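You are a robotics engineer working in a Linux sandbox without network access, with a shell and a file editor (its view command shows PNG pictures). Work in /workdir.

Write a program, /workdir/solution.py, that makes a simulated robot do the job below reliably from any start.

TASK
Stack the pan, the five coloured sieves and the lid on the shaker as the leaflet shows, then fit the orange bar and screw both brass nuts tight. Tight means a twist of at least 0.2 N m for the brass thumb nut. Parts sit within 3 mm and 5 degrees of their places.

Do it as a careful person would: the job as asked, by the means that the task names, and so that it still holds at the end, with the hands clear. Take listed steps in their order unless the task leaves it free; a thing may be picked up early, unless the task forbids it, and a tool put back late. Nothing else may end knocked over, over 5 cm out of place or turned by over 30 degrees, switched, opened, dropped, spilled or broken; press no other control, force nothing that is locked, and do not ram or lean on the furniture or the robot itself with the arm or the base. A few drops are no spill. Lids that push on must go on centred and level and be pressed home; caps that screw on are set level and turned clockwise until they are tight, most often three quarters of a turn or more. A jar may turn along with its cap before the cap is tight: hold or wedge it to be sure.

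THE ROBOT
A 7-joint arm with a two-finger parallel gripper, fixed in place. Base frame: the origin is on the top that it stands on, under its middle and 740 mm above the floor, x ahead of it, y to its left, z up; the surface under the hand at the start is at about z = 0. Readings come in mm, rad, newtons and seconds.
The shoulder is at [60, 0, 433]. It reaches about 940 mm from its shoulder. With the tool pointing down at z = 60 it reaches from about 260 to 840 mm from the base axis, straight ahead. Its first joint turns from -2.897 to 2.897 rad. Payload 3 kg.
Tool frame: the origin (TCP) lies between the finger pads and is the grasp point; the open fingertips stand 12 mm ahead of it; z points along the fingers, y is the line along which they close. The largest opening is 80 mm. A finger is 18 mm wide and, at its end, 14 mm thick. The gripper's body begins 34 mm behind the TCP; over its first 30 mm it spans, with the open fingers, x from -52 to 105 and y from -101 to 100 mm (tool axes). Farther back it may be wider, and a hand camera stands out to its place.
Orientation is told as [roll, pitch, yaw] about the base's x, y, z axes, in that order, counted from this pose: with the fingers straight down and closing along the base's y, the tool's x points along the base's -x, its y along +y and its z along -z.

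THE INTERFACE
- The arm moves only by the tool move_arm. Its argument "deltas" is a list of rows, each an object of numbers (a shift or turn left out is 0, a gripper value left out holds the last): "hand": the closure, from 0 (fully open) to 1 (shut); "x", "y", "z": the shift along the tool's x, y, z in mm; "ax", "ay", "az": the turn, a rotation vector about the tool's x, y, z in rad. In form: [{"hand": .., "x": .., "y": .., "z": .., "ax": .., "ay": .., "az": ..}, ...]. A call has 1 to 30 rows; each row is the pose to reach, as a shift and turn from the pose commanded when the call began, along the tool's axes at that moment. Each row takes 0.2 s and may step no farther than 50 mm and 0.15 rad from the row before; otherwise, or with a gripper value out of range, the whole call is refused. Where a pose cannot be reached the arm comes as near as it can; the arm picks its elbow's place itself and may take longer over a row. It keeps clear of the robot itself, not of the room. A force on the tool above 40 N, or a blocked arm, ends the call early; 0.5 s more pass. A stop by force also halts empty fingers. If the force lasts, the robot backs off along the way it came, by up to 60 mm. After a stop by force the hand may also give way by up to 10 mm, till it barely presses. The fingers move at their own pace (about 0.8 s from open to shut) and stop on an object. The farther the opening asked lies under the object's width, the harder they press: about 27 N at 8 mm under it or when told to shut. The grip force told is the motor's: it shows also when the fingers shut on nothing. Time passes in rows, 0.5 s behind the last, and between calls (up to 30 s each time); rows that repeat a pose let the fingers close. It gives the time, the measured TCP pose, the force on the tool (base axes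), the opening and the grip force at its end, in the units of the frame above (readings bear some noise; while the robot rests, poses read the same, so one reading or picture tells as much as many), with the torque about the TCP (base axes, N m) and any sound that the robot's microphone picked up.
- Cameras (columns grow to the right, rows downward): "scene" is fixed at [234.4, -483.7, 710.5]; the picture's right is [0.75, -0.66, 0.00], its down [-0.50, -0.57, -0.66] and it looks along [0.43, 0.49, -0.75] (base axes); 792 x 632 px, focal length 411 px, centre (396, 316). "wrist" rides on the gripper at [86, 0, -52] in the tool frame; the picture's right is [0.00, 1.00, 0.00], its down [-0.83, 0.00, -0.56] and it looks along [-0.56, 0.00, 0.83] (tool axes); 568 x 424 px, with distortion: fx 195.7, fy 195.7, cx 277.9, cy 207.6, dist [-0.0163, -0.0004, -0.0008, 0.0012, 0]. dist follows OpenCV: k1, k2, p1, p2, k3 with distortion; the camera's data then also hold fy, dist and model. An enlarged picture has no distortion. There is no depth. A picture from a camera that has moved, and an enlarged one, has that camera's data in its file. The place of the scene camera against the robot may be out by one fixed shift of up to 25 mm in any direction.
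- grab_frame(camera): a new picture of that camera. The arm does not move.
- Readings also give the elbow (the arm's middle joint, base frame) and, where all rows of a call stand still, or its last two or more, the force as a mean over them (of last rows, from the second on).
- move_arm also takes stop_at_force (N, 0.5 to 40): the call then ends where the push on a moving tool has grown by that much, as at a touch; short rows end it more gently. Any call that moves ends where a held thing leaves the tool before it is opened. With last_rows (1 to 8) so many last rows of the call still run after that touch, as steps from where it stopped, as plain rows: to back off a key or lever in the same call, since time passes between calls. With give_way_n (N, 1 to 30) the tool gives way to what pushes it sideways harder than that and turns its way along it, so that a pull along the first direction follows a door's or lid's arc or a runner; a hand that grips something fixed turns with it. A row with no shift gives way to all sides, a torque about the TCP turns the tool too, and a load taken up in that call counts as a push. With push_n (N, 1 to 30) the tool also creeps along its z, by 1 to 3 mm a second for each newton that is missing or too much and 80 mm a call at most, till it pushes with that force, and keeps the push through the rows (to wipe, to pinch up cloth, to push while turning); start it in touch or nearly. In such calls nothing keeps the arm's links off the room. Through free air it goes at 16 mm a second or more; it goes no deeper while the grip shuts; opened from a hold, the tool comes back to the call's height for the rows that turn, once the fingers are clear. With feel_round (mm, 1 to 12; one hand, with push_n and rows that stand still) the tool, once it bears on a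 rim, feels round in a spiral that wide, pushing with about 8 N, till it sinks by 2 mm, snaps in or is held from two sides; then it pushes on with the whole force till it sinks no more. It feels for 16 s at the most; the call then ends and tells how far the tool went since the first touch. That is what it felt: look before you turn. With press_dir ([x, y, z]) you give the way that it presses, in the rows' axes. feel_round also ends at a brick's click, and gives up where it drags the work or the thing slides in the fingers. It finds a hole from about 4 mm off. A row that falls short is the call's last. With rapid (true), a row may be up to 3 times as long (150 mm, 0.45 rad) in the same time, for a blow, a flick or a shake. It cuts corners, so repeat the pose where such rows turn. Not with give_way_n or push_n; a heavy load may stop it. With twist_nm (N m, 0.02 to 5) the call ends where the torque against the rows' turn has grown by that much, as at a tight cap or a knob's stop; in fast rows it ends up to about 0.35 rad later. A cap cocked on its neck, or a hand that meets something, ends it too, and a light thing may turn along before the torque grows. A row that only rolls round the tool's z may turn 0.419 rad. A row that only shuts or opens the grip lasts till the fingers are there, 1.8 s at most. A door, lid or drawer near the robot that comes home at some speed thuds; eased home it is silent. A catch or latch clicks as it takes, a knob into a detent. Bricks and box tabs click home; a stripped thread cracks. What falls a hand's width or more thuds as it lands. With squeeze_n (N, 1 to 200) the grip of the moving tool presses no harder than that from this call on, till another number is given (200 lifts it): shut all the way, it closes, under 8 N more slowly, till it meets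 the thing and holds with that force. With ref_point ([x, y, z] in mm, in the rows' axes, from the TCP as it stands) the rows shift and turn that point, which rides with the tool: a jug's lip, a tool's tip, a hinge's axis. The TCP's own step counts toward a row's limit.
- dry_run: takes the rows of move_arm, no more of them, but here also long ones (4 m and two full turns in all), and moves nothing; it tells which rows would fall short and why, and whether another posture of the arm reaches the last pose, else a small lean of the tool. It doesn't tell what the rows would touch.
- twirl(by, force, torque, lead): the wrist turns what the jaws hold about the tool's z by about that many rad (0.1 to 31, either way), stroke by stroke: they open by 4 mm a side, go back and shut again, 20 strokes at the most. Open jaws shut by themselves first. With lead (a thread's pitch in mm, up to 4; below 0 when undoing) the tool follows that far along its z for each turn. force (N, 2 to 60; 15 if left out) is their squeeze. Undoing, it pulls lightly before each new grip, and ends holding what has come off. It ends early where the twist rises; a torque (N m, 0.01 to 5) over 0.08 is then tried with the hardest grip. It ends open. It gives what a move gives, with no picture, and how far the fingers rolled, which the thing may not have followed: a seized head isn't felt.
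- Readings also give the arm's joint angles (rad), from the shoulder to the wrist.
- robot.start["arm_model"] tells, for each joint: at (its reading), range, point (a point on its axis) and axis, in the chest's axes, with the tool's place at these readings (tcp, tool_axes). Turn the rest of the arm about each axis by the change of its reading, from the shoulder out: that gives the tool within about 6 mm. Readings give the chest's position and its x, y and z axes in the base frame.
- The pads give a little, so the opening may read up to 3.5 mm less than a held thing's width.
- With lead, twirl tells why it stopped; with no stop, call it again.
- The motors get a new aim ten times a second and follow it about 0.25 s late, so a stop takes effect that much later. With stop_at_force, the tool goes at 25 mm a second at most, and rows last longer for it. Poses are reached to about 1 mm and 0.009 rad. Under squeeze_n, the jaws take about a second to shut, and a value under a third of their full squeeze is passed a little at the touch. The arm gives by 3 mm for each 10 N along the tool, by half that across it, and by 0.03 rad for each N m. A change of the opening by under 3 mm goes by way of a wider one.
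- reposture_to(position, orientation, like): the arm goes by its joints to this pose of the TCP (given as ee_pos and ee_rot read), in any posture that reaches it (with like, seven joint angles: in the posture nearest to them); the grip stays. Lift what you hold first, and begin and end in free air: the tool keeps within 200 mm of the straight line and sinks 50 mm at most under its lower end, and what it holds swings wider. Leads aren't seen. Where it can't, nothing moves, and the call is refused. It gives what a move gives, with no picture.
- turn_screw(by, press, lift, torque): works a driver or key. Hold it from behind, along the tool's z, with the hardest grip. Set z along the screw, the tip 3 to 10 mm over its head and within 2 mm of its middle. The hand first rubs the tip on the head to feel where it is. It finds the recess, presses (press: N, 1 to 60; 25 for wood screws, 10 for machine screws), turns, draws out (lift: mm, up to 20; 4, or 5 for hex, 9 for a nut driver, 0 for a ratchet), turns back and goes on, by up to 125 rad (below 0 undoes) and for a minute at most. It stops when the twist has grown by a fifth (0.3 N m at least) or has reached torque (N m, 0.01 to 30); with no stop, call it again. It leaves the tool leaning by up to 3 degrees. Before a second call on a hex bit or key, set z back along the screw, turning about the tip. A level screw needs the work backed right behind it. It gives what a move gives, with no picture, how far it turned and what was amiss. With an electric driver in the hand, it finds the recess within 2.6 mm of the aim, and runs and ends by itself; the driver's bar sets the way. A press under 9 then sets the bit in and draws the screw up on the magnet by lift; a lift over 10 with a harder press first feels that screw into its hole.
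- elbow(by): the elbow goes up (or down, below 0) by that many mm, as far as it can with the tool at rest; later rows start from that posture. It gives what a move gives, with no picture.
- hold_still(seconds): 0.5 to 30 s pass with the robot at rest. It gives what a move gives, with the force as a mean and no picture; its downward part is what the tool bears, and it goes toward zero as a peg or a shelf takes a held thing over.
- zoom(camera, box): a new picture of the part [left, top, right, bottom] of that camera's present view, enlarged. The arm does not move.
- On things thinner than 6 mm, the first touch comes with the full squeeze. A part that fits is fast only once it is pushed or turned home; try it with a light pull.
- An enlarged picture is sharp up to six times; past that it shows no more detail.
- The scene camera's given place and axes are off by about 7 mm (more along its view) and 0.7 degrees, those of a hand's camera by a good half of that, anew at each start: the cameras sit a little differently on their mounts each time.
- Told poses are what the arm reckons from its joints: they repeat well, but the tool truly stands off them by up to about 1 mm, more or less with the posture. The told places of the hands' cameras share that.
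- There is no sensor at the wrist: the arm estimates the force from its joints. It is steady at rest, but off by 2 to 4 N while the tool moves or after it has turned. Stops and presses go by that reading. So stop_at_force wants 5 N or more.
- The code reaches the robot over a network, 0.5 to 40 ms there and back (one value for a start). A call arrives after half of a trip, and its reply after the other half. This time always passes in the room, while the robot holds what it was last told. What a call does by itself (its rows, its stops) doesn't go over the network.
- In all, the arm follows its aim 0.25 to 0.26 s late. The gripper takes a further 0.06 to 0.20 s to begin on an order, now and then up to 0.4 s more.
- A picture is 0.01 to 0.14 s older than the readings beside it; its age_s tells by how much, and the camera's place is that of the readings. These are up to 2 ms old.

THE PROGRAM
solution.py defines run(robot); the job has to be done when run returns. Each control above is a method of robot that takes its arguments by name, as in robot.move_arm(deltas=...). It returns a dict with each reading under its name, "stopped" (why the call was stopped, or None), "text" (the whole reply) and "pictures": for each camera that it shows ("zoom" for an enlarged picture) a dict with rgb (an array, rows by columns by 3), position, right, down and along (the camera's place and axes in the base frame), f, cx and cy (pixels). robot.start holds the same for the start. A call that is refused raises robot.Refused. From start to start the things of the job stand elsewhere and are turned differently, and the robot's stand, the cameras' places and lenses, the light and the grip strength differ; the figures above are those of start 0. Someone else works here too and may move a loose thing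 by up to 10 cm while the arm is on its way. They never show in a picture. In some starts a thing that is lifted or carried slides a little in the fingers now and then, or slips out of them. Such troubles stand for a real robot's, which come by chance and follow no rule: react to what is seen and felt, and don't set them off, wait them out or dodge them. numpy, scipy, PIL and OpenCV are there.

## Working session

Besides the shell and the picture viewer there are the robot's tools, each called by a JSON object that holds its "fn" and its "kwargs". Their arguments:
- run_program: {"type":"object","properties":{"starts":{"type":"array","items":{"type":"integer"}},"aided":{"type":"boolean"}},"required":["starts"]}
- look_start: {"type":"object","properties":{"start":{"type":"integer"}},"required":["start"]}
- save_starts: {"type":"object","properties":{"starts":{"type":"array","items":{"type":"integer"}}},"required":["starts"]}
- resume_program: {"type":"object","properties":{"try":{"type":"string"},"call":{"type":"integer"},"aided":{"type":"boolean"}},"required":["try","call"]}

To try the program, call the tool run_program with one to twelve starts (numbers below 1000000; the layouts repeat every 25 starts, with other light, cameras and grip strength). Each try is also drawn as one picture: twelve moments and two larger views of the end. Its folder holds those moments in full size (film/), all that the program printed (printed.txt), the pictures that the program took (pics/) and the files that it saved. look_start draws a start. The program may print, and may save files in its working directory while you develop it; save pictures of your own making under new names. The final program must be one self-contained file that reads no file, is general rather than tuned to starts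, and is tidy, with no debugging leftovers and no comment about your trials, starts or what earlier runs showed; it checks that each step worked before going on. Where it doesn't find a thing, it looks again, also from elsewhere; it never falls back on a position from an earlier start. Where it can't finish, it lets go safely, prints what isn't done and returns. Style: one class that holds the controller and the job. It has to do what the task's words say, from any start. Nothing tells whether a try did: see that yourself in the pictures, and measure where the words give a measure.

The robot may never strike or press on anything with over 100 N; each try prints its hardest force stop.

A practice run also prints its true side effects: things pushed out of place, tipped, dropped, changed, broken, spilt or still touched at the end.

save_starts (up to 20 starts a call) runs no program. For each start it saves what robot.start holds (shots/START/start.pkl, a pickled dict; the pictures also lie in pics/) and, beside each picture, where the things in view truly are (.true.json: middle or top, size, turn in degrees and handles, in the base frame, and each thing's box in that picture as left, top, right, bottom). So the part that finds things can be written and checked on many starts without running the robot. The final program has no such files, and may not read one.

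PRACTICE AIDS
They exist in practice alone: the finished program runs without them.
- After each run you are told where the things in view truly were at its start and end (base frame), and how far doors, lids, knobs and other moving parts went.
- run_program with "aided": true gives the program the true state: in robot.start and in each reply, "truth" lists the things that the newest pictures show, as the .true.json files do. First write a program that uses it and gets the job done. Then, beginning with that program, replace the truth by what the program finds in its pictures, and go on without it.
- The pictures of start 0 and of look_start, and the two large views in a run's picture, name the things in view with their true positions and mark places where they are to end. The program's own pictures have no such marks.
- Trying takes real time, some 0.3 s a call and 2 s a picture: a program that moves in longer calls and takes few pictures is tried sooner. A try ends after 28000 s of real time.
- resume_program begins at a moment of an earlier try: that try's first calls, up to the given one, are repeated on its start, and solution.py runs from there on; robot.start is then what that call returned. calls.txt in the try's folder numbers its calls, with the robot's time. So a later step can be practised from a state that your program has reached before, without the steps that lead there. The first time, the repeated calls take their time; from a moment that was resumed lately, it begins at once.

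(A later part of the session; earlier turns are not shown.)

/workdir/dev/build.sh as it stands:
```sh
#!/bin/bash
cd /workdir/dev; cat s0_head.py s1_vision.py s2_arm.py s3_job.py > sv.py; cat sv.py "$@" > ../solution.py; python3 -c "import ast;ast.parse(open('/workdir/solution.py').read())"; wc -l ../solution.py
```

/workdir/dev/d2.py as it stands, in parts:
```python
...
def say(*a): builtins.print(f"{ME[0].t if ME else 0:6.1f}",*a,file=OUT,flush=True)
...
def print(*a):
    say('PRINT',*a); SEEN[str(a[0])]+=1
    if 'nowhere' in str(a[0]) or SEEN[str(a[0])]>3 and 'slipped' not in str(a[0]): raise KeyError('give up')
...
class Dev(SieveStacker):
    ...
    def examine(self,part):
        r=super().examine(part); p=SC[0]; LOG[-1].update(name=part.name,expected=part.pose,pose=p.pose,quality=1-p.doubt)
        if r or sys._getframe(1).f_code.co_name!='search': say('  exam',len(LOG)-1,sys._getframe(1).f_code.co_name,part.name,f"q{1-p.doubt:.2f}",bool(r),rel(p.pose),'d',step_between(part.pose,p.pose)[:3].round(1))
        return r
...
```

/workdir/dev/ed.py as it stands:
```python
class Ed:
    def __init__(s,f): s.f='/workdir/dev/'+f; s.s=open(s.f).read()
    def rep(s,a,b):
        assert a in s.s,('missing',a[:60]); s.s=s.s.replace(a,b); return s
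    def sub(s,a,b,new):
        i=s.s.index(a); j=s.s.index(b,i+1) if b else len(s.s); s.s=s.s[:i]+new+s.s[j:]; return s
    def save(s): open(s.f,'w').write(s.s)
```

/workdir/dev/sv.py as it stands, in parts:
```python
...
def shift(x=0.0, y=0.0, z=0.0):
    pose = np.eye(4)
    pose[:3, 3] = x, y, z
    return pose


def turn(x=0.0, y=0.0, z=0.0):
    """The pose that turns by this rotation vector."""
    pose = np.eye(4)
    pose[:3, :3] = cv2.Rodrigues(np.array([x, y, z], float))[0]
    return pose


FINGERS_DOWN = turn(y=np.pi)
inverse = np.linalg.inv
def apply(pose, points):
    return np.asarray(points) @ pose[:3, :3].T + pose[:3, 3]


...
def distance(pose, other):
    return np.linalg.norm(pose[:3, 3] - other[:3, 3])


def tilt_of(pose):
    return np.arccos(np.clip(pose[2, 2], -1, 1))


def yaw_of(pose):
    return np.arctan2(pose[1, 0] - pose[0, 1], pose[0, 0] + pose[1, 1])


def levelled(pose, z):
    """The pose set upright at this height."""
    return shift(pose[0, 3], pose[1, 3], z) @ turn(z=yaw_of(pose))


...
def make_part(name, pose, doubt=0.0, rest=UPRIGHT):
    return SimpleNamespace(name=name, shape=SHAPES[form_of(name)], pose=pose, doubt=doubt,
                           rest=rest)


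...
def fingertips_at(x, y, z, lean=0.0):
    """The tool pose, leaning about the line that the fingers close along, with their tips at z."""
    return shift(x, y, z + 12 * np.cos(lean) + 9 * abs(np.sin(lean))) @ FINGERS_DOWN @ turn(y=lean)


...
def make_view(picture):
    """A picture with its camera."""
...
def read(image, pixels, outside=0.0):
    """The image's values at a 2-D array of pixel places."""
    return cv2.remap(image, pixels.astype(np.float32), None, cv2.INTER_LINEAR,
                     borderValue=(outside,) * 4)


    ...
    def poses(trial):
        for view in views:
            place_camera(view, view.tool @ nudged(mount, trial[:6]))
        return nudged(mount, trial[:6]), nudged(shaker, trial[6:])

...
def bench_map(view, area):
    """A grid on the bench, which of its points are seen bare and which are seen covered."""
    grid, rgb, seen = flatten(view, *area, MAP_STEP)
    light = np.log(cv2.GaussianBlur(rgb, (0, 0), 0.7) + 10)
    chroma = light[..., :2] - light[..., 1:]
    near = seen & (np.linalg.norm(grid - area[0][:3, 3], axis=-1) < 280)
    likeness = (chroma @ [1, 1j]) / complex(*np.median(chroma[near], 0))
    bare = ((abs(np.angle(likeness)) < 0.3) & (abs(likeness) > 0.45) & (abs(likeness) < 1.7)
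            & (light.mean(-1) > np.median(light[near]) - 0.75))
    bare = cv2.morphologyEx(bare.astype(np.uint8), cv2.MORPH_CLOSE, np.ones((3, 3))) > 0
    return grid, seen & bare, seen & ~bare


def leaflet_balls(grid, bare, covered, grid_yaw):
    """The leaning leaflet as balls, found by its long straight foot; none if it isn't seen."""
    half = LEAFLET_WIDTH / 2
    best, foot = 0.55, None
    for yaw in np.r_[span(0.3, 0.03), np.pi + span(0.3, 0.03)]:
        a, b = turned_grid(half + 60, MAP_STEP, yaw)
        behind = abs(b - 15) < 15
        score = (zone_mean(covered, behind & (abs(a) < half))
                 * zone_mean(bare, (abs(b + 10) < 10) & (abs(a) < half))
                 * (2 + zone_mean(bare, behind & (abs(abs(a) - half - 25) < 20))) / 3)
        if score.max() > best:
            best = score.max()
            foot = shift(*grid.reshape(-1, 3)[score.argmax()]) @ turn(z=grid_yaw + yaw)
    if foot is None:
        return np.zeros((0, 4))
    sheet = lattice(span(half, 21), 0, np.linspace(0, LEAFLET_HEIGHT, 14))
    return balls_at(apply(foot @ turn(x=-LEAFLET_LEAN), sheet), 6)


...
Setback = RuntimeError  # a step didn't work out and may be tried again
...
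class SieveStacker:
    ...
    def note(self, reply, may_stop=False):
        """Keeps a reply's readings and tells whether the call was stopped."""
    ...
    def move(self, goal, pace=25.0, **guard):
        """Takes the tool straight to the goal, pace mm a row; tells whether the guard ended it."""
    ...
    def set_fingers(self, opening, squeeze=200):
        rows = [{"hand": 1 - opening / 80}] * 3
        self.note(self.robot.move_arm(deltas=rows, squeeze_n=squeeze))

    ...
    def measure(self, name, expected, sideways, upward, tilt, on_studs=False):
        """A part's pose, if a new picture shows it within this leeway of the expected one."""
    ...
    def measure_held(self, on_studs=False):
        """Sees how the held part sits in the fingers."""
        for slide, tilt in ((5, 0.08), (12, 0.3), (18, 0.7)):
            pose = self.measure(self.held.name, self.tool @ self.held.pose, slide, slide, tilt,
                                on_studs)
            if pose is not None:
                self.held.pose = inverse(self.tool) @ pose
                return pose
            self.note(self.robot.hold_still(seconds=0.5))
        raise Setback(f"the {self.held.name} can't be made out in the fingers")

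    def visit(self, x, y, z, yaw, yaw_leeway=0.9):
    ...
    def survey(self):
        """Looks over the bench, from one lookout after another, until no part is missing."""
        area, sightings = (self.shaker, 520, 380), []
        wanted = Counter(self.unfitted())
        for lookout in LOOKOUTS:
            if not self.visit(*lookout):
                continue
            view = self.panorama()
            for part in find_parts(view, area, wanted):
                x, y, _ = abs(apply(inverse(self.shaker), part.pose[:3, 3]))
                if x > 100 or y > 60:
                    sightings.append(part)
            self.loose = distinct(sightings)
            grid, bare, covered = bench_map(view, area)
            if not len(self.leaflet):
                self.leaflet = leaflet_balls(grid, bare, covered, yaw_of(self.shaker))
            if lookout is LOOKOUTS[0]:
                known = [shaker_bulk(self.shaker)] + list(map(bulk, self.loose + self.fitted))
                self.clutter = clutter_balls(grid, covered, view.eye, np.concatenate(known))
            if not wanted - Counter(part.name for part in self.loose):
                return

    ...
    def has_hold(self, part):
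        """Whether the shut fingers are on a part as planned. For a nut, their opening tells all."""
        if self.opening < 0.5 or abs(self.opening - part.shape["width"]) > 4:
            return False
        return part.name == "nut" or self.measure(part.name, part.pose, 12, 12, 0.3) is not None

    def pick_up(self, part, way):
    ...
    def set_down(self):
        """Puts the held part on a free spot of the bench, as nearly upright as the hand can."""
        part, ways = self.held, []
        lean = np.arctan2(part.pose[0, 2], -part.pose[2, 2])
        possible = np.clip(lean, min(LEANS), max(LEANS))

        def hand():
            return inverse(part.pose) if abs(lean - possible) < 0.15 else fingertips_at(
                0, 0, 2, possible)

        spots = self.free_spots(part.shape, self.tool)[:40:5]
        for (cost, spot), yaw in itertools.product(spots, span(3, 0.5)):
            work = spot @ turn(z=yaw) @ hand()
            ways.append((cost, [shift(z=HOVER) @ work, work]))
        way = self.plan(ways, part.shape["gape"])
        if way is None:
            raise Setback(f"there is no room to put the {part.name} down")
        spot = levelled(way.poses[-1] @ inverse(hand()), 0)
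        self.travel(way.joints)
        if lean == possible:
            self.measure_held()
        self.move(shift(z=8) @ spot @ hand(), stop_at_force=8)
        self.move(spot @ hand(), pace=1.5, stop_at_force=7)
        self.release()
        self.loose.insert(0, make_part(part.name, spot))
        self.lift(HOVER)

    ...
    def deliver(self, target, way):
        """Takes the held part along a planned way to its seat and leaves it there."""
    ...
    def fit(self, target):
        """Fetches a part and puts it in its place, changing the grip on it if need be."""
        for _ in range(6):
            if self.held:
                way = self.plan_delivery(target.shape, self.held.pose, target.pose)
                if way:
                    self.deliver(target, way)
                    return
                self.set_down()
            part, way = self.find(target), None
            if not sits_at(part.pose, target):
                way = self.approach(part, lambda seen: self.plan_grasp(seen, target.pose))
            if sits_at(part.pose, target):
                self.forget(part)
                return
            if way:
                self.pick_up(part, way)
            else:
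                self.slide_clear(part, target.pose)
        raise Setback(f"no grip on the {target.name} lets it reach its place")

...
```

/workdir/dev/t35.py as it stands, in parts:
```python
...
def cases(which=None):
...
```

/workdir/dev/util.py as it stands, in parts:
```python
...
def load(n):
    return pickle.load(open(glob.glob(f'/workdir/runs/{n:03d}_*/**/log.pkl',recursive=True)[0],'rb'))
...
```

```bash
cd /workdir/dev; cp s1_vision.py s1_v047.py; python3 - <<'E'
from ed import Ed
e=Ed('s3_job.py')
e.rep('''        """Whether the shut fingers are on a part as planned. For a nut, their opening tells all."""
''','''        """Whether the shut fingers are on a part as planned."""
''')
e.rep('''        return part.name == "nut" or self.measure(part.name, part.pose, 12, 12, 0.3) is not None
''','''        if part.name == "nut" or tilt_of(part.pose) > 0.05:
            return True  # such a part may shift as the fingers shut
        pose = self.measure(part.name, part.pose, 5, 3, 0.08)
        return pose is not None and distance(pose, part.pose) < 6
''')
e.rep('''        raise Setback(f"the {self.held.name} can't be made out in the fingers")
''','''        self.held.doubt += 0.5
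        raise Setback(f"the {self.held.name} can't be made out in the fingers")
''')
e.rep('''        if lean == possible:
''','''        if lean == possible and part.doubt < 1:
''')
e.rep('''                if way:
                    self.deliver(target, way)''','''                if way and self.held.doubt < 1:
                    self.deliver(target, way)''')
e.rep('''until no part is missing."""''','''until nothing is missing."""''')
e.rep('''            if not wanted - Counter(part.name for part in self.loose):
''','''            if len(self.leaflet) and not wanted - Counter(part.name for part in self.loose):
''')
e.rep("leaflet_balls(grid, bare, covered, yaw_of(self.shaker))","leaflet_balls(grid, bare, covered, self.shaker)")
e.save()
e=Ed('s1_vision.py')
e.rep('''    chroma = light[..., :2] - light[..., 1:]
''','')
e.rep('''    likeness = (chroma @ [1, 1j]) / complex(*np.median(chroma[near], 0))
    bare = ((abs(np.angle(likeness)) < 0.3) & (abs(likeness) > 0.45) & (abs(likeness) < 1.7)
            & (light.mean(-1) > np.median(light[near]) - 0.75))
''','''    red, green, blue = np.moveaxis(light - np.median(light[near], 0), -1, 0)
    warmth, tinge = red - blue, green - 0.6 * red - 0.4 * blue
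    bare = (warmth > -0.27) & (warmth < 0.38) & (abs(tinge) < 0.08) & (green > -0.75)
''')
e.rep('''def leaflet_balls(grid, bare, covered, grid_yaw):
    """The leaning leaflet as balls, found by its long straight foot; none if it isn't seen."""
''','''def leaflet_balls(grid, bare, covered, shaker):
    """The leaflet that faces the shaker as balls, found by its straight foot; none if unseen."""
''')
e.rep('''        if score.max() > best:
            best = score.max()
            foot = shift(*grid.reshape(-1, 3)[score.argmax()]) @ turn(z=grid_yaw + yaw)
''','''        score *= apply(inverse(shaker @ turn(z=yaw)), grid)[..., 1] > 100
        if score.max() > best:
            best = score.max()
            foot = shift(*grid.reshape(-1, 3)[score.argmax()]) @ turn(z=yaw_of(shaker) + yaw)
''')
e.save()
E
cat > e19.py <<'E'
def restore(robot,path):
    s=Dev.__new__(Dev); vars(s).update(pickle.load(open(path+'/state.pkl','rb'))); s.robot=robot; ME.append(s)
    s.held=None
    r=robot.hold_still(seconds=0.5); s.note(r)
    s.lens=make_view(robot.grab_frame(camera='wrist')['pictures']['wrist'])
    return s
def run(robot):
    s=restore(robot,'/workdir/runs/047_start352')
    s.set_fingers(0); top=levelled(s.tool@FINGERS_DOWN,12)
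    for name,lean in (('flat',turn()),('y',turn(y=-.1)),('flat',turn()),('y',turn(y=-.1))):
        base=top@fingertips_at(0,0,0,-.1 if name=='y' else 0); out=[]
        for k in range(12):
            a,b=[shift(*s.shaker[:3,:3]@[25*u,8*u,0])@shift(z=-2.5)@base for u in ((0,1) if k%2==0 else (1,0))]
            try:
                s.move(shift(z=6)@a,pace=4); s.move(shift(z=6)@a,pace=4); s.move(a,pace=1.5); f=s.reply['force'][2]
                st=s.move(b,stop_at_force=25); out.append('%s%.0f/%.0f'%('!'*st,f,s.reply['force'][2]))
                s.move(shift(z=8)@s.tool)
            except Setback as e: out.append('X')
        say(name,*out)
E
./build.sh d2.py e19.py; awk 'length>100' sv.py; cat > t38.py <<'E'
from t35 import *
O=[]
for s,S,v,foot,line in cases():
    g,b,c=bench_map(v,(S,520,380)); B=leaflet_balls(g,b,c,S)
    if foot is None: print(s,apply(inverse(S),B[:,:3].mean(0))); continue
    O.append(apply(inverse(foot),B[:,:3].mean(0))[:2]-[0,41])
print(len(O),np.min(O,0),np.max(O,0))
E
python3 t38.py
```

```text
1701 ../solution.py
311 [ 42.02 275.22 132.4 ]
336 [ 42.02 275.22 132.4 ]
84 [-9.37 -6.2 ] [7.86 4.04]
```

{"fn": "resume_program", "kwargs": {"try": "047_start352", "call": 258}}

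```text
start 352: the program ran to its end; ended at 579 s after 243 calls; force stops 3, the hardest at 40 N; side effects: none; picture: runs/048_start352/film.png
truly, at the start (base frame, mm): sieve pan middle [740.0, -318.0, 15.0], turned -134.0 degrees; blue sieve middle [225.0, 31.0, 15.0], turned -63.0 degrees; green sieve middle [609.0, -359.0, 15.0], turned -97.0 degrees; yellow sieve middle [442.0, 24.0, 15.0], turned -169.0 degrees; red sieve middle [307.0, -156.0, 15.0], turned -22.0 degrees; black sieve middle [401.0, 179.0, 15.0], turned 12.0 degrees; sieve lid middle [660.0, -220.0, 14.0], turned 114.0 degrees; clamp bar middle [552.0, -99.0, 6.0], turned -45.0 degrees; brass thumb nut middle [474.0, -351.0, 7.0], turned 106.0 degrees; brass thumb nut middle [569.0, -180.0, 7.0], turned 69.0 degrees
truly, at the end (base frame, mm): sieve pan middle [471.0, -180.0, 51.0], turned -149.0 degrees; blue sieve middle [471.0, -180.0, 75.0], turned -65.0 degrees; green sieve middle [471.0, -180.0, 99.0], turned 112.0 degrees; yellow sieve middle [471.0, -180.0, 123.0], turned 132.0 degrees; red sieve middle [471.0, -180.0, 147.0], turned -83.0 degrees; black sieve middle [470.0, -181.0, 171.0], turned -63.0 degrees; sieve lid middle [470.0, -180.0, 194.0], turned 68.0 degrees; clamp bar middle [488.0, -68.0, 6.0], turned -45.0 degrees; brass thumb nut middle [474.0, -351.0, 7.0], turned 106.0 degrees; brass thumb nut middle [569.0, -180.0, 7.0], turned 69.0 degrees; sieve leaflet middle [710.0, 48.0, 133.0], turned -47.0 degrees; bearing bar middle [737.0, -433.0, 15.0], turned -45.0 degrees; black thumb nut middle [838.0, -385.0, 7.0], turned -45.0 degrees; black thumb nut middle [880.0, -343.0, 7.0], turned -45.0 degrees; bearing bar middle [771.0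, -467.0, 15.0], turned -45.0 degrees
```

```bash
cd /workdir/dev; cut -c1-200 ../runs/048_start352/out.txt
```

```text
 361.6   NOTE move (4.7,116.7,24.8|z -0.000,0.000,-1.0|x -52) [0.2, 0.8, -1.2] 0.0 [ 0.09  0.81 -0.19  2.17  0.69  0.22 -2.17] stopped in row 1: the force on the tool passed its limit at 40 N (the rea
 372.6   NOTE move (14.2,118.3,23.9|z -0.000,0.000,-1.0|x -52) [-0.6, 0.5, 1.7] 0.2 [ 0.08  0.82 -0.19  2.15  0.65  0.23 -2.14] stopped in row 2: the force on the tool passed its limit at 40 N (the re
 382.9   NOTE move (2.2,114.2,24.1|z -0.002,-0.001,-1.0|x -52) [-0.3, 0.8, 0.2] 0.0 [ 0.06  0.8  -0.17  2.19  0.64  0.2  -2.13] stopped in row 1: the force on the tool passed its limit at 40 N (the re
 389.9 flat 4/9 6/12 8/11 7/11 7/11 8/8 !3/-1 5/10 !4/2 9/9 !8/0 5/7
 452.9 y 5/13 4/10 8/13 7/7 8/12 4/10 7/8 7/11 6/11 7/10 6/9 8/9
 516.1 flat 4/12 7/10 6/12 5/7 4/13 9/8 4/8 8/10 5/7 4/10 8/10 6/11
 578.6 y 8/7 6/11 8/14 6/6 7/13 6/7 7/13 7/8 5/12 4/10 6/10 5/8
```

```bash
cd /workdir/dev; python3 - <<'E'
from ed import Ed
e=Ed('e19.py')
e.rep("(('flat',turn()),('y',turn(y=-.1)),('flat',turn()),('y',turn(y=-.1)))","(('slant',turn(.02,.02)),('flat',turn()))*6")
e.rep("top@fingertips_at(0,0,0,-.1 if name=='y' else 0)","top@lean@fingertips_at(0,0,0)")
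e.save()
E
./build.sh d2.py e19.py
```

```text
1701 ../solution.py
```

{"fn": "resume_program", "kwargs": {"try": "047_start352", "call": 258}}

```text
start 352: the program ran to its end; ended at 1075 s after 723 calls; force stops 4, the hardest at 40 N; side effects: none; picture: runs/049_start352/film.png
truly, at the start (base frame, mm): sieve pan middle [740.0, -318.0, 15.0], turned -134.0 degrees; blue sieve middle [225.0, 31.0, 15.0], turned -63.0 degrees; green sieve middle [609.0, -359.0, 15.0], turned -97.0 degrees; yellow sieve middle [442.0, 24.0, 15.0], turned -169.0 degrees; red sieve middle [307.0, -156.0, 15.0], turned -22.0 degrees; black sieve middle [401.0, 179.0, 15.0], turned 12.0 degrees; sieve lid middle [660.0, -220.0, 14.0], turned 114.0 degrees; clamp bar middle [552.0, -99.0, 6.0], turned -45.0 degrees; brass thumb nut middle [474.0, -351.0, 7.0], turned 106.0 degrees; brass thumb nut middle [569.0, -180.0, 7.0], turned 69.0 degrees
truly, at the end (base frame, mm): sieve pan middle [471.0, -180.0, 51.0], turned -149.0 degrees; blue sieve middle [471.0, -180.0, 75.0], turned -65.0 degrees; green sieve middle [471.0, -180.0, 99.0], turned 112.0 degrees; yellow sieve middle [471.0, -180.0, 123.0], turned 132.0 degrees; red sieve middle [471.0, -180.0, 147.0], turned -83.0 degrees; black sieve middle [470.0, -181.0, 171.0], turned -63.0 degrees; sieve lid middle [470.0, -180.0, 194.0], turned 68.0 degrees; clamp bar middle [495.0, -75.0, 6.0], turned -53.0 degrees; brass thumb nut middle [474.0, -351.0, 7.0], turned 106.0 degrees; brass thumb nut middle [569.0, -180.0, 7.0], turned 69.0 degrees; sieve leaflet middle [710.0, 48.0, 133.0], turned -47.0 degrees; bearing bar middle [737.0, -433.0, 15.0], turned -45.0 degrees; black thumb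 nut middle [838.0, -385.0, 7.0], turned -45.0 degrees; black thumb nut middle [880.0, -343.0, 7.0], turned -45.0 degrees; bearing bar middle [771.0, -467.0, 15.0], turned -45.0 degrees
```

```bash
cd /workdir/dev; cut -c1-100 ../runs/049_start352/out.txt
```

```text
 388.4 slant 4/12 5/10 6/11 8/12 6/13 9/8 6/14 8/11 6/12 4/9 9/8 6/11
 392.7   NOTE move (13.5,118.1,24.0|z 0.001,-0.002,-1.0|x -51) [2.4, -0.1, -1.4] 0.0 [ 0.09  0.82 -0
 451.2 flat !6/-1 9/10 8/10 6/12 7/12 4/7 5/13 9/8 5/11 6/9 4/13 7/12
 513.3 slant 8/11 6/12 8/14 7/7 7/11 8/9 7/12 7/9 6/12 7/11 8/11 7/9
 549.5   NOTE move (15.0,118.1,24.0|z -0.003,0.000,-1.0|x -52) [-2.0, -1.1, -0.6] 0.0 [ 0.09  0.82 -
 576.6 flat 10/11 7/10 8/12 9/9 8/13 5/12 !6/-1 4/8 8/12 6/7 7/11 5/9
 639.0 slant 6/11 6/9 8/9 4/11 9/11 4/11 8/13 5/10 5/12 5/9 5/13 10/10
 653.5   NOTE move (6.7,114.9,23.9|z -0.002,-0.001,-1.0|x -51) [-1.3, 0.5, 0.4] 0.0 [ 0.08  0.81 -0.
 701.8 flat 7/12 4/11 !6/0 6/10 4/11 6/8 6/9 6/11 9/14 5/10 8/10 9/9
 716.3   NOTE move (4.3,116.1,23.9|z -0.003,-0.029,-1.0|x -52) [-0.2, -1.1, -0.2] 0.0 [ 0.13  0.81 -
 764.0 slant 3/14 6/9 !6/-0 5/7 6/11 5/9 5/11 5/6 5/8 5/8 4/10 3/10
 826.6 flat 9/10 -1/-1 -0/-1 1/-1 -0/-1 0/-2 -0/-2 1/-2 -0/-1 -1/-0 1/-1 0/-2
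 888.9 slant -1/1 1/0 -1/-1 2/-2 -1/-1 1/-1 -1/0 2/-3 -1/-1 -1/-1 -1/1 2/-2
 950.3 flat -0/-0 -1/-2 -1/0 2/-1 -1/-1 0/-2 -2/2 1/-0 1/-1 0/-1 -1/-1 -1/1
1013.1 slant 2/-1 -1/0 0/-1 2/-3 -1/-2 -1/-2 -1/-1 1/-0 -2/1 1/-0 1/-2 -0/-1
1075.4 flat -0/-0 -1/-0 0/-1 -1/-2 1/-1 1/-3 -2/-0 1/-1 -1/0 1/0 -0/-1 2/-2
```

```bash
cd /workdir/dev; python3 - <<'E'
s=open('e19.py').read()
s=s[:s.index("    for name,lean")]+'''    bar=make_part('bar',s.shaker@shift(0,115)); yaw=yaw_of(top)
    for name,lean,gap in (('gap',0,4),('lean',-.15,0),('flat',0,0))*10:
        s.set_fingers(35); bar=s.examine(bar); top=shift(*bar.pose[:2,3],12)@turn(z=yaw)
        home=s.shaker@shift(0,115); back=shift(*(home-bar.pose)[:2,3])
        s.set_fingers(gap)
        a=shift(z=-2.5)@top@fingertips_at(0,0,0,lean); out=[]; down=False; at=a
        for k in range(12):
            b=back@shift(*s.shaker[:3,:3]@[25*(1-k%2),8*(1-k%2),0])@a
            try:
                if not down:
                    s.move(shift(z=6)@at,pace=4); s.move(shift(z=6)@at,pace=4); s.move(at,pace=1.5); down=True
                st=s.move(b,stop_at_force=25); out.append('%s%.0f'%('!'*st,s.reply['force'][2])); at=b
                if k%2 and not st: s.move(shift(z=8)@s.tool); down=False
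            except Setback as e: out.append('X')
        s.move(shift(z=50)@s.tool)
        say(name,*out)
'''
open('e19.py','w').write(s)
E
./build.sh d2.py e19.py
```

```text
1707 ../solution.py
```

{"fn": "resume_program", "kwargs": {"try": "047_start352", "call": 258}}

```text
start 352: the program crashed; ended at 326 s after 5 calls; force stops 0; side effects: none; picture: runs/050_start352/film.png
truly, at the start (base frame, mm): sieve pan middle [740.0, -318.0, 15.0], turned -134.0 degrees; blue sieve middle [225.0, 31.0, 15.0], turned -63.0 degrees; green sieve middle [609.0, -359.0, 15.0], turned -97.0 degrees; yellow sieve middle [442.0, 24.0, 15.0], turned -169.0 degrees; red sieve middle [307.0, -156.0, 15.0], turned -22.0 degrees; black sieve middle [401.0, 179.0, 15.0], turned 12.0 degrees; sieve lid middle [660.0, -220.0, 14.0], turned 114.0 degrees; clamp bar middle [552.0, -99.0, 6.0], turned -45.0 degrees; brass thumb nut middle [474.0, -351.0, 7.0], turned 106.0 degrees; brass thumb nut middle [569.0, -180.0, 7.0], turned 69.0 degrees
truly, at the end (base frame, mm): sieve pan middle [471.0, -180.0, 51.0], turned -149.0 degrees; blue sieve middle [471.0, -180.0, 75.0], turned -65.0 degrees; green sieve middle [471.0, -180.0, 99.0], turned 112.0 degrees; yellow sieve middle [471.0, -180.0, 123.0], turned 132.0 degrees; red sieve middle [471.0, -180.0, 147.0], turned -83.0 degrees; black sieve middle [470.0, -181.0, 171.0], turned -63.0 degrees; sieve lid middle [470.0, -180.0, 194.0], turned 68.0 degrees; clamp bar middle [552.0, -99.0, 6.0], turned -45.0 degrees; brass thumb nut middle [474.0, -351.0, 7.0], turned 106.0 degrees; brass thumb nut middle [569.0, -180.0, 7.0], turned 69.0 degrees; sieve leaflet middle [710.0, 48.0, 133.0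], turned -47.0 degrees; bearing bar middle [737.0, -433.0, 15.0], turned -45.0 degrees; black thumb nut middle [838.0, -385.0, 7.0], turned -45.0 degrees; black thumb nut middle [880.0, -343.0, 7.0], turned -45.0 degrees; bearing bar middle [771.0, -467.0, 15.0], turned -45.0 degrees
Traceback (most recent call last):
  File "solution.py", line 1694, in run
    s.set_fingers(35); bar=s.examine(bar); top=shift(*bar.pose[:2,3],12)@turn(z=yaw)
                           ~~~~~~~~~^^^^^
  File "solution.py", line 1668, in examine
    r=super().examine(part); p=SC[0]; LOG[-1].update(name=part.name,expected=part.pose,pose=p.pose,quality=1-p.doubt)
  File "solution.py", line 1187, in examine
    like = identify(form_of(part.name), part.pose, view, self.unfitted())
  File "solution.py", line 626, in identify
    doubt, name = min((np.linalg.norm(seen - shade(*COLOURS[name])), name)
                  ~~~^^^^^^^^^^^^^^^^^^^^^^^^^^^^^^^^^^^^^^^^^^^^^^^^^^^^^
ValueError: min() iterable argument is empty
```

```bash
cd /workdir/dev; grep -v "exam\|NOTE" ../runs/050_start352/out.txt | cut -c8-100 | sort -s -k1,1; grep NOTE ../runs/050_start352/out.txt | cut -c1-100
```

```text
(no output)
```

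```bash
cd /workdir/dev; sed -i 's/^    s.held=None$/    s.held=None; s.fitted=s.fitted[:7]/' e19.py; ./build.sh d2.py e19.py
```

```text
1707 ../solution.py
```

{"fn": "resume_program", "kwargs": {"try": "047_start352", "call": 258}}

```text
start 352: the program crashed; ended at 1353 s after 904 calls; force stops 41, the hardest at 40 N; side effects: none; picture: runs/051_start352/film.png
truly, at the start (base frame, mm): sieve pan middle [740.0, -318.0, 15.0], turned -134.0 degrees; blue sieve middle [225.0, 31.0, 15.0], turned -63.0 degrees; green sieve middle [609.0, -359.0, 15.0], turned -97.0 degrees; yellow sieve middle [442.0, 24.0, 15.0], turned -169.0 degrees; red sieve middle [307.0, -156.0, 15.0], turned -22.0 degrees; black sieve middle [401.0, 179.0, 15.0], turned 12.0 degrees; sieve lid middle [660.0, -220.0, 14.0], turned 114.0 degrees; clamp bar middle [552.0, -99.0, 6.0], turned -45.0 degrees; brass thumb nut middle [474.0, -351.0, 7.0], turned 106.0 degrees; brass thumb nut middle [569.0, -180.0, 7.0], turned 69.0 degrees
truly, at the end (base frame, mm): sieve pan middle [471.0, -180.0, 51.0], turned -149.0 degrees; blue sieve middle [471.0, -180.0, 75.0], turned -65.0 degrees; green sieve middle [471.0, -180.0, 99.0], turned 112.0 degrees; yellow sieve middle [471.0, -180.0, 123.0], turned 132.0 degrees; red sieve middle [471.0, -180.0, 147.0], turned -83.0 degrees; black sieve middle [470.0, -181.0, 171.0], turned -63.0 degrees; sieve lid middle [470.0, -180.0, 194.0], turned 68.0 degrees; clamp bar middle [548.0, -99.0, 6.0], turned -46.0 degrees; brass thumb nut middle [474.0, -351.0, 7.0], turned 106.0 degrees; brass thumb nut middle [569.0, -180.0, 7.0], turned 69.0 degrees; sieve leaflet middle [710.0, 48.0, 133.0], turned -47.0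 degrees; bearing bar middle [737.0, -433.0, 15.0], turned -45.0 degrees; black thumb nut middle [838.0, -385.0, 7.0], turned -45.0 degrees; black thumb nut middle [880.0, -343.0, 7.0], turned -45.0 degrees; bearing bar middle [771.0, -467.0, 15.0], turned -45.0 degrees
Traceback (most recent call last):
  File "solution.py", line 1706, in run
    s.move(shift(z=50)@s.tool)
    ~~~~~~^^^^^^^^^^^^^^^^^^^^
  File "solution.py", line 1657, in move
    r=super().move(goal,*a,**k); who=sys._getframe(1).f_code.co_name
  File "solution.py", line 927, in move
    stopped = self.note(self.robot.move_arm(deltas=rows, **guard), may_stop=bool(guard))
  File "solution.py", line 1630, in note
    try: return super().note(reply,*a,**k)
                ~~~~~~~~~~~~^^^^^^^^^^^^^^
  File "solution.py", line 917, in note
    raise Setback(stopped)
RuntimeError: stopped in row 2: the arm was blocked; the commanded pose is now the measured one
```

```bash
cd /workdir/dev; grep -v "exam\|NOTE" ../runs/051_start352/out.txt | cut -c8-100 | sort -s -k1,1; grep NOTE ../runs/051_start352/out.txt | cut -c1-100
```

```text
flat !-1 9 10 17 11 17 10 14 12 16 12 18
flat 10 16 10 15 12 15 13 15 !-1 5 !2 4
flat 10 19 !-1 6 !1 12 10 16 !-1 6 !-2 4
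flat 12 16 !1 5 12 13 11 13 !3 4 !0 5
flat !-1 7 !1 5 10 17 !0 5 11 13 9 16
flat !-1 5 14 16 12 17 12 15 !0 4 9 17
flat 12 14 !-1 5 !-0 4 !1 5 !0 5 13 18
gap 13 17 10 15 12 16 14 13 !-0 3 11 18
gap 9 14 12 16 11 19 11 16 !0 4 8 15
gap !0 5 12 15 13 15 13 14 !0 2 !-0 4
gap 12 15 11 16 14 15 11 15 !2 3 !0 6
gap 12 14 14 15 11 14 11 18 10 14 !5 4
gap 9 16 10 15 8 15 !-3 7 12 14 12 18
gap 15 18 12 18 9 16 !0 3 !-0 5 10 20
gap 12 16 9 14 14 16 13 17 10 15 12 15
lean !-1 9 11 14 !-0 8 10 15 12 16 10 18
lean 11 13 !-0 3 !-1 5 !-0 1 !-2 7 12 15
lean 12 13 11 15 12 16 12 18 13 14 14 14
lean 10 14 !0 4 !-1 4 9 16 12 16 13 16
lean 12 18 11 13 !-3 7 10 15 12 16 9 16
lean !4 6 10 14 !1 6 13 13 12 15 14 15
lean 11 15 14 18 !-1 5 10 18 X 11 !1 4
 361.1   NOTE move (5.9,117.9,24.1|z -0.001,0.002,-1.0|x -51) [-0.4, 1.6, -0.2] 4.2 [ 0.1   0.81 -0.
 379.9   NOTE move (1.1,111.1,25.4|z -0.095,0.120,-1.0|x -52) [0.5, 0.1, -0.7] 1.8 [-0.11  0.78 -0.0
 391.6   NOTE move (2.9,114.9,25.4|z -0.096,0.114,-1.0|x -51) [0.2, 1.1, -0.4] 0.0 [-0.11  0.78 -0.0
 423.8   NOTE move (-2.0,115.1,24.5|z -0.002,-0.001,-1.0|x -52) [1.1, -0.8, -0.8] 0.3 [ 0.07  0.8  -
 497.9   NOTE move (13.8,118.6,23.9|z -0.002,-0.001,-1.0|x -52) [-2.4, -0.4, 0.3] 4.0 [ 0.07  0.82 -
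 523.5   NOTE move (11.1,119.1,25.1|z -0.093,0.115,-1.0|x -52) [-0.9, -1.7, -0.2] 0.0 [-0.12  0.79 -
 529.4   NOTE move (10.1,118.6,24.9|z -0.093,0.113,-1.0|x -51) [-2.2, 1.4, -1.1] 0.0 [-0.13  0.79 -0
 535.4   NOTE move (13.4,119.6,25.1|z -0.096,0.120,-1.0|x -51) [0.2, 2.1, -0.3] 0.0 [-0.14  0.79 -0.
 541.3   NOTE move (14.4,117.9,25.4|z -0.096,0.117,-1.0|x -51) [1.0, -0.7, -1.9] 0.0 [-0.15  0.79 -0
 591.9   NOTE move (2.9,116.0,24.1|z -0.002,0.001,-1.0|x -51) [2.7, -0.3, -1.4] 3.0 [ 0.03  0.8  -0.
 597.0   NOTE move (2.2,116.1,23.7|z -0.002,0.001,-1.0|x -51) [0.3, 1.0, 1.8] 0.2 [ 0.02  0.8  -0.13
 613.8   NOTE move (7.8,123.8,24.0|z 0.002,-0.005,-1.0|x -51) [0.7, 0.3, 0.1] 4.0 [ 0.04  0.81 -0.15
 639.6   NOTE move (15.8,120.9,23.9|z -0.002,-0.001,-1.0|x -52) [1.4, 1.0, 0.2] 4.0 [ 0.02  0.81 -0.
 645.2   NOTE move (3.3,117.0,23.9|z -0.001,-0.001,-1.0|x -52) [0.6, 0.3, -0.2] 4.0 [ 0.01  0.8  -0.
 711.0   NOTE move (3.5,116.4,24.0|z -0.002,-0.001,-1.0|x -51) [-0.2, -1.1, -0.8] 6.2 [ 0.01  0.79 -
 716.4   NOTE move (2.2,115.8,24.0|z -0.002,-0.001,-1.0|x -51) [1.5, 0.8, 1.1] 0.2 [-0.    0.79 -0.1
 729.0   NOTE move (16.8,119.5,23.9|z -0.000,0.000,-1.0|x -51) [-2.0, -1.8, -0.8] 0.0 [-0.02  0.81 -
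 735.1   NOTE move (16.4,119.5,23.9|z -0.002,-0.002,-1.0|x -52) [0.6, 0.9, -1.6] 0.2 [-0.02  0.81 -0
 781.1   NOTE move (8.1,118.1,23.9|z -0.002,-0.001,-1.0|x -51) [-1.3, -0.4, 2.1] 4.0 [-0.03  0.8  -0
 786.7   NOTE move (7.7,118.1,23.9|z -0.002,-0.001,-1.0|x -51) [0.7, 1.4, 0.1] 4.0 [-0.03  0.8  -0.1
 805.7   NOTE move (4.6,115.0,25.2|z -0.097,0.119,-1.0|x -52) [-2.0, -1.3, 0.2] 0.0 [-0.26  0.78  0.
 811.0   NOTE move (4.0,116.3,25.2|z -0.101,0.120,-1.0|x -51) [0.0, 0.2, -1.2] 0.0 [-0.27  0.78  0.0
 851.0   NOTE move (15.5,120.5,23.9|z -0.002,-0.001,-1.0|x -52) [-0.1, 0.1, 0.6] 0.0 [-0.06  0.8  -0
 870.3   NOTE move (3.0,116.1,24.0|z -0.000,0.000,-1.0|x -52) [0.0, -1.6, 3.4] 0.2 [-0.06  0.79 -0.0
 875.5   NOTE move (4.1,116.0,23.8|z -0.002,-0.001,-1.0|x -51) [0.6, -0.4, 0.4] 0.0 [-0.07  0.79 -0.
 921.5   NOTE move (6.5,117.3,24.0|z -0.000,-0.003,-1.0|x -51) [-1.1, 0.6, 4.8] 4.0 [-0.06  0.79 -0.
 948.1   NOTE move (14.5,120.6,25.1|z -0.090,0.115,-1.0|x -51) [-1.0, -1.0, -3.3] 0.0 [-0.28  0.79  
 981.5   NOTE move (23.9,122.9,23.9|z -0.001,-0.001,-1.0|x -51) [-2.4, 0.6, -1.2] 0.0 [-0.07  0.81 -
 987.4   NOTE move (3.4,116.5,23.9|z -0.002,-0.001,-1.0|x -51) [-0.3, -0.4, 1.2] 0.2 [-0.07  0.79 -0
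 999.8   NOTE move (7.9,118.6,24.0|z 0.002,-0.004,-1.0|x -52) [0.7, 1.3, 0.4] 0.0 [-0.07  0.79 -0.07
1045.1   NOTE move (12.3,119.1,23.8|z -0.002,-0.001,-1.0|x -52) [-0.5, 0.5, -2.7] 3.8 [-0.09  0.79 -
1070.8   NOTE move (5.6,113.1,25.3|z -0.089,0.111,-1.0|x -51) [-0.7, 1.9, 3.9] 0.0 [-0.33  0.78  0.1
1082.9   NOTE move (2.9,116.3,25.4|z -0.095,0.120,-1.0|x -52) [1.5, 0.3, 1.3] 0.0 [-0.35  0.78  0.13
1115.5   NOTE move (0.6,115.9,24.0|z -0.002,-0.001,-1.0|x -52) [-0.9, 0.7, -0.9] 0.0 [-0.12  0.78 -0
1141.5   NOTE move (11.8,118.3,23.9|z -0.000,0.000,-1.0|x -52) [-0.2, -1.9, 0.0] 0.2 [-0.13  0.79 -0
1180.6   NOTE move (5.2,117.5,23.9|z -0.002,-0.001,-1.0|x -52) [-1.5, -0.2, 0.2] 4.0 [-0.13  0.78 -0
1185.7   NOTE move (1.1,115.9,23.9|z -0.002,-0.001,-1.0|x -51) [-0.8, 1.0, -0.4] 4.0 [-0.14  0.78 -0
1203.4   NOTE move (-4.6,109.8,25.2|z -0.099,0.121,-1.0|x -52) [-0.2, -0.2, 10.2] 0.0 [-0.4   0.78  
1205.3   NOTE move (26.2,121.4,25.0|z -0.091,0.110,-1.0|x -51) [-2.2, 2.0, 11.3] 0.0 [-0.36  0.81  0
1219.2   NOTE move (10.1,118.6,25.2|z -0.097,0.120,-1.0|x -52) [0.7, 0.8, -1.4] 0.0 [-0.39  0.79  0.
1230.5   NOTE move (0.6,114.2,25.4|z -0.095,0.120,-1.0|x -52) [0.4, -0.1, 2.3] 0.0 [-0.41  0.78  0.1
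1238.7   NOTE move (3.6,115.9,25.1|z -0.093,0.117,-1.0|x -51) [0.6, 1.2, 1.1] 0.0 [-0.4   0.79  0.17
1257.9   NOTE move (3.1,115.9,23.7|z -0.002,-0.001,-1.0|x -52) [-0.5, -1.9, -0.9] 0.0 [-0.18  0.78 -
1263.1   NOTE move (1.0,115.8,23.9|z -0.000,0.000,-1.0|x -52) [-1.5, 0.2, -0.3] 0.0 [-0.18  0.78 -0.
1268.3   NOTE move (1.2,116.1,23.9|z -0.000,0.000,-1.0|x -52) [0.0, 1.6, 0.6] 0.0 [-0.18  0.78 -0.01
1273.8   NOTE move (6.8,117.2,23.9|z -0.000,0.000,-1.0|x -52) [-1.1, -0.9, 0.2] 0.0 [-0.19  0.78 -0.
1335.8   NOTE move (-3.0,115.4,35.1|z -0.076,0.100,-1.0|x -51) [-0.6, -0.6, -1.2] 0.0 [-0.4   0.75  
1336.9   NOTE move (-2.6,117.8,34.1|z -0.080,0.116,-1.0|x -51) [0.0, -0.9, -0.2] 0.0 [-0.42  0.76  0
1338.3   NOTE move (-2.2,117.7,31.6|z -0.085,0.117,-1.0|x -51) [1.3, -0.2, -1.1] 0.0 [-0.43  0.77  0
1339.2   NOTE move (-2.0,118.6,32.0|z -0.086,0.123,-1.0|x -51) [0.7, -0.7, -1.8] 0.0 [-0.43  0.77  0
1340.1   NOTE move (-1.8,119.3,32.7|z -0.085,0.126,-1.0|x -51) [0.4, -1.7, -2.2] 0.0 [-0.44  0.77  0
1341.2   NOTE move (-1.9,118.5,31.7|z -0.087,0.122,-1.0|x -51) [0.2, -0.2, -2.2] 0.0 [-0.43  0.77  0
1342.1   NOTE move (-1.7,119.0,32.0|z -0.087,0.122,-1.0|x -51) [0.2, 0.2, -1.6] 0.0 [-0.43  0.77  0.
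1343.3   NOTE move (-1.0,120.1,32.7|z -0.085,0.129,-1.0|x -51) [0.0, -1.8, -1.1] 0.0 [-0.45  0.77  0
1344.7   NOTE move (-1.8,120.4,32.2|z -0.087,0.129,-1.0|x -51) [0.5, -0.5, -1.6] 0.0 [-0.45  0.77  0
1346.0   NOTE move (-1.7,120.4,32.3|z -0.083,0.126,-1.0|x -51) [1.2, -1.1, -2.6] 0.0 [-0.44  0.77  0
1347.3   NOTE move (-2.6,120.0,32.1|z -0.088,0.124,-1.0|x -51) [0.6, 0.4, -0.1] 0.0 [-0.44  0.77  0.
1348.4   NOTE move (-3.1,119.8,31.8|z -0.089,0.123,-1.0|x -51) [0.3, 0.4, -2.3] 0.0 [-0.44  0.77  0.
1349.2   NOTE move (-2.9,119.6,31.7|z -0.087,0.119,-1.0|x -51) [-0.4, -0.1, -2.6] 0.0 [-0.44  0.77  
1350.7   NOTE move (-2.4,121.4,32.7|z -0.088,0.128,-1.0|x -50) [0.7, -0.9, -1.7] 0.0 [-0.45  0.77  0
1351.9   NOTE move (-2.5,120.9,31.7|z -0.090,0.126,-1.0|x -51) [0.6, -0.2, -1.6] 0.0 [-0.45  0.77  0
1352.7   NOTE move (-2.8,120.9,34.8|z -0.089,0.127,-1.0|x -51) [0.6, 0.5, -0.8] 0.0 [-0.45  0.76  0.
```

```bash
cd /workdir/dev; cat > e18.py <<'E'
# harness: the part is not where the program thinks when the fingers shut
class Mess(Dev):
    done=set()
    def has_hold(s,part):
        return super().has_hold(part) or part.name=='red' and s.opening>.5
    def pick_up(s,part,way):
        if part.name in('bar','blue','red') and part.name not in s.done:
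            s.done.add(part.name)
            if part.name=='bar': part.pose=part.pose@shift(35)
            else: part.pose=shift(*(way.poses[1][:2,3]-part.pose[:2,3])*2)@part.pose
            say('PRINT TEST moved',part.name)
        return super().pick_up(part,way)
Dev=Mess
E
./build.sh d2.py e18.py
```

```text
1695 ../solution.py
```

{"fn": "run_program", "kwargs": {"starts": [349,357,351,354]}}

```text
start 349: the program ran to its end; ended at 854 s after 696 calls; force stops 0; side effects: sv nut0 on the floor; picture: runs/052_start349/film.png
truly, at the start (base frame, mm): sieve pan middle [829.0, -253.0, 15.0], turned -155.0 degrees; blue sieve middle [300.0, -291.0, 15.0], turned 28.0 degrees; green sieve middle [623.0, -389.0, 15.0], turned 138.0 degrees; yellow sieve middle [432.0, -342.0, 15.0], turned 37.0 degrees; red sieve middle [384.0, -43.0, 15.0], turned -55.0 degrees; black sieve middle [328.0, 70.0, 15.0], turned 114.0 degrees; sieve lid middle [699.0, -304.0, 14.0], turned -22.0 degrees; clamp bar middle [569.0, -92.0, 6.0], turned 165.0 degrees; brass thumb nut middle [577.0, -454.0, 7.0], turned -88.0 degrees; brass thumb nut middle [534.0, -424.0, 7.0], turned -30.0 degrees; sieve leaflet middle [714.0, 60.0, 133.0], turned -41.0 degrees
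truly, at the end (base frame, mm): sieve pan middle [505.0, -216.0, 51.0], turned -135.0 degrees; blue sieve middle [505.0, -216.0, 75.0], turned -54.0 degrees; green sieve middle [506.0, -216.0, 99.0], turned 32.0 degrees; yellow sieve middle [506.0, -216.0, 123.0], turned 37.0 degrees; red sieve middle [506.0, -216.0, 147.0], turned -168.0 degrees; black sieve middle [506.0, -216.0, 171.0], turned -48.0 degrees; sieve lid middle [506.0, -216.0, 194.0], turned -7.0 degrees; clamp bar middle [506.0, -216.0, 214.0], turned 135.0 degrees; brass thumb nut middle [453.0, -163.0, 227.0], turned -51.0 degrees; sieve leaflet middle [714.0, 60.0, 133.0], turned -41.0 degrees

start 357: the program ran to its end; ended at 831 s after 635 calls; force stops 0; side effects: none; picture: runs/052_start357/film.png
truly, at the start (base frame, mm): sieve pan middle [710.0, -347.0, 15.0], turned -34.0 degrees; blue sieve middle [239.0, -32.0, 15.0], turned -100.0 degrees; green sieve middle [449.0, -457.0, 15.0], turned -138.0 degrees; yellow sieve middle [419.0, 56.0, 15.0], turned -77.0 degrees; red sieve middle [553.0, -69.0, 15.0], turned -19.0 degrees; black sieve middle [292.0, 115.0, 15.0], turned -67.0 degrees; sieve lid middle [652.0, -203.0, 14.0], turned 47.0 degrees; clamp bar middle [327.0, -176.0, 6.0], turned 123.0 degrees; brass thumb nut middle [606.0, -341.0, 7.0], turned 27.0 degrees; brass thumb nut middle [525.0, -310.0, 7.0], turned 158.0 degrees
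truly, at the end (base frame, mm): sieve pan middle [470.0, -181.0, 51.0], turned 42.0 degrees; blue sieve middle [471.0, -181.0, 75.0], turned -103.0 degrees; green sieve middle [470.0, -181.0, 99.0], turned -109.0 degrees; yellow sieve middle [471.0, -181.0, 123.0], turned -120.0 degrees; red sieve middle [471.0, -181.0, 147.0], turned 18.0 degrees; black sieve middle [471.0, -180.0, 171.0], turned 128.0 degrees; sieve lid middle [472.0, -181.0, 194.0], turned 63.0 degrees; clamp bar middle [470.0, -181.0, 214.0], turned 134.0 degrees; brass thumb nut middle [523.0, -233.0, 227.0], turned 11.0 degrees; brass thumb nut middle [418.0, -128.0, 227.0], turned 174.0 degrees; sieve leaflet middle [711.0, 23.0, 133.0], turned -42.0 degrees; bearing bar middle [737.0, -433.0, 15.0], turned -45.0 degrees

start 351: the program ran to its end; ended at 672 s after 492 calls; force stops 0; side effects: none; picture: runs/052_start351/film.png
truly, at the start (base frame, mm): sieve pan middle [745.0, 299.0, 15.0], turned 146.0 degrees; blue sieve middle [270.0, 64.0, 15.0], turned -22.0 degrees; green sieve middle [601.0, 167.0, 15.0], turned 74.0 degrees; yellow sieve middle [465.0, 68.0, 15.0], turned -18.0 degrees; red sieve middle [284.0, 285.0, 15.0], turned -4.0 degrees; black sieve middle [148.0, 306.0, 15.0], turned 172.0 degrees; sieve lid middle [618.0, 329.0, 14.0], turned 59.0 degrees; clamp bar middle [453.0, 366.0, 6.0], turned -15.0 degrees; brass thumb nut middle [742.0, 96.0, 7.0], turned 76.0 degrees; brass thumb nut middle [613.0, 78.0, 7.0], turned -135.0 degrees; sieve leaflet middle [464.0, 540.0, 133.0], turned -4.0 degrees
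truly, at the end (base frame, mm): sieve pan middle [460.0, 206.0, 51.0], turned -141.0 degrees; blue sieve middle [460.0, 205.0, 75.0], turned -128.0 degrees; green sieve middle [460.0, 205.0, 99.0], turned 104.0 degrees; yellow sieve middle [460.0, 205.0, 123.0], turned -18.0 degrees; red sieve middle [460.0, 205.0, 147.0], turned -115.0 degrees; black sieve middle [460.0, 205.0, 171.0], turned 97.0 degrees; sieve lid middle [460.0, 205.0, 194.0], turned 105.0 degrees; clamp bar middle [460.0, 205.0, 214.0], turned 0.0 degrees; brass thumb nut middle [534.0, 205.0, 227.0], turned 61.0 degrees; brass thumb nut middle [386.0, 205.0, 227.0], turned -164.0 degrees; sieve leaflet middle [464.0, 540.0, 133.0], turned -4.0 degrees; bearing bar middle [827.0, 215.0, 15.0], turned 0.0 degrees

start 354: the program ran to its end; ended at 881 s after 605 calls; force stops 0; side effects: none; picture: runs/052_start354/film.png
truly, at the start (base frame, mm): sieve pan middle [656.0, -262.0, 15.0], turned 130.0 degrees; blue sieve middle [224.0, -12.0, 15.0], turned -100.0 degrees; green sieve middle [457.0, -389.0, 15.0], turned -21.0 degrees; yellow sieve middle [373.0, -292.0, 15.0], turned -139.0 degrees; red sieve middle [293.0, -186.0, 15.0], turned 179.0 degrees; black sieve middle [327.0, 111.0, 15.0], turned 165.0 degrees; sieve lid middle [568.0, -430.0, 14.0], turned 46.0 degrees; clamp bar middle [448.0, -24.0, 6.0], turned -21.0 degrees; brass thumb nut middle [605.0, -152.0, 7.0], turned 29.0 degrees; brass thumb nut middle [714.0, -189.0, 7.0], turned -69.0 degrees; sieve leaflet middle [718.0, 64.0, 133.0], turned -47.0 degrees
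truly, at the end (base frame, mm): sieve pan middle [470.0, -180.0, 51.0], turned 24.0 degrees; blue sieve middle [471.0, -180.0, 75.0], turned -168.0 degrees; green sieve middle [470.0, -180.0, 99.0], turned -9.0 degrees; yellow sieve middle [470.0, -180.0, 123.0], turned -139.0 degrees; red sieve middle [470.0, -180.0, 147.0], turned -1.0 degrees; black sieve middle [471.0, -180.0, 171.0], turned 47.0 degrees; sieve lid middle [471.0, -180.0, 194.0], turned 76.0 degrees; clamp bar middle [470.0, -180.0, 214.0], turned -45.0 degrees; brass thumb nut middle [523.0, -233.0, 227.0], turned 20.0 degrees; brass thumb nut middle [418.0, -128.0, 227.0], turned -80.0 degrees; sieve leaflet middle [718.0, 64.0, 133.0], turned -47.0 degrees; bearing bar middle [737.0, -433.0, 15.0], turned -45.0 degrees
```

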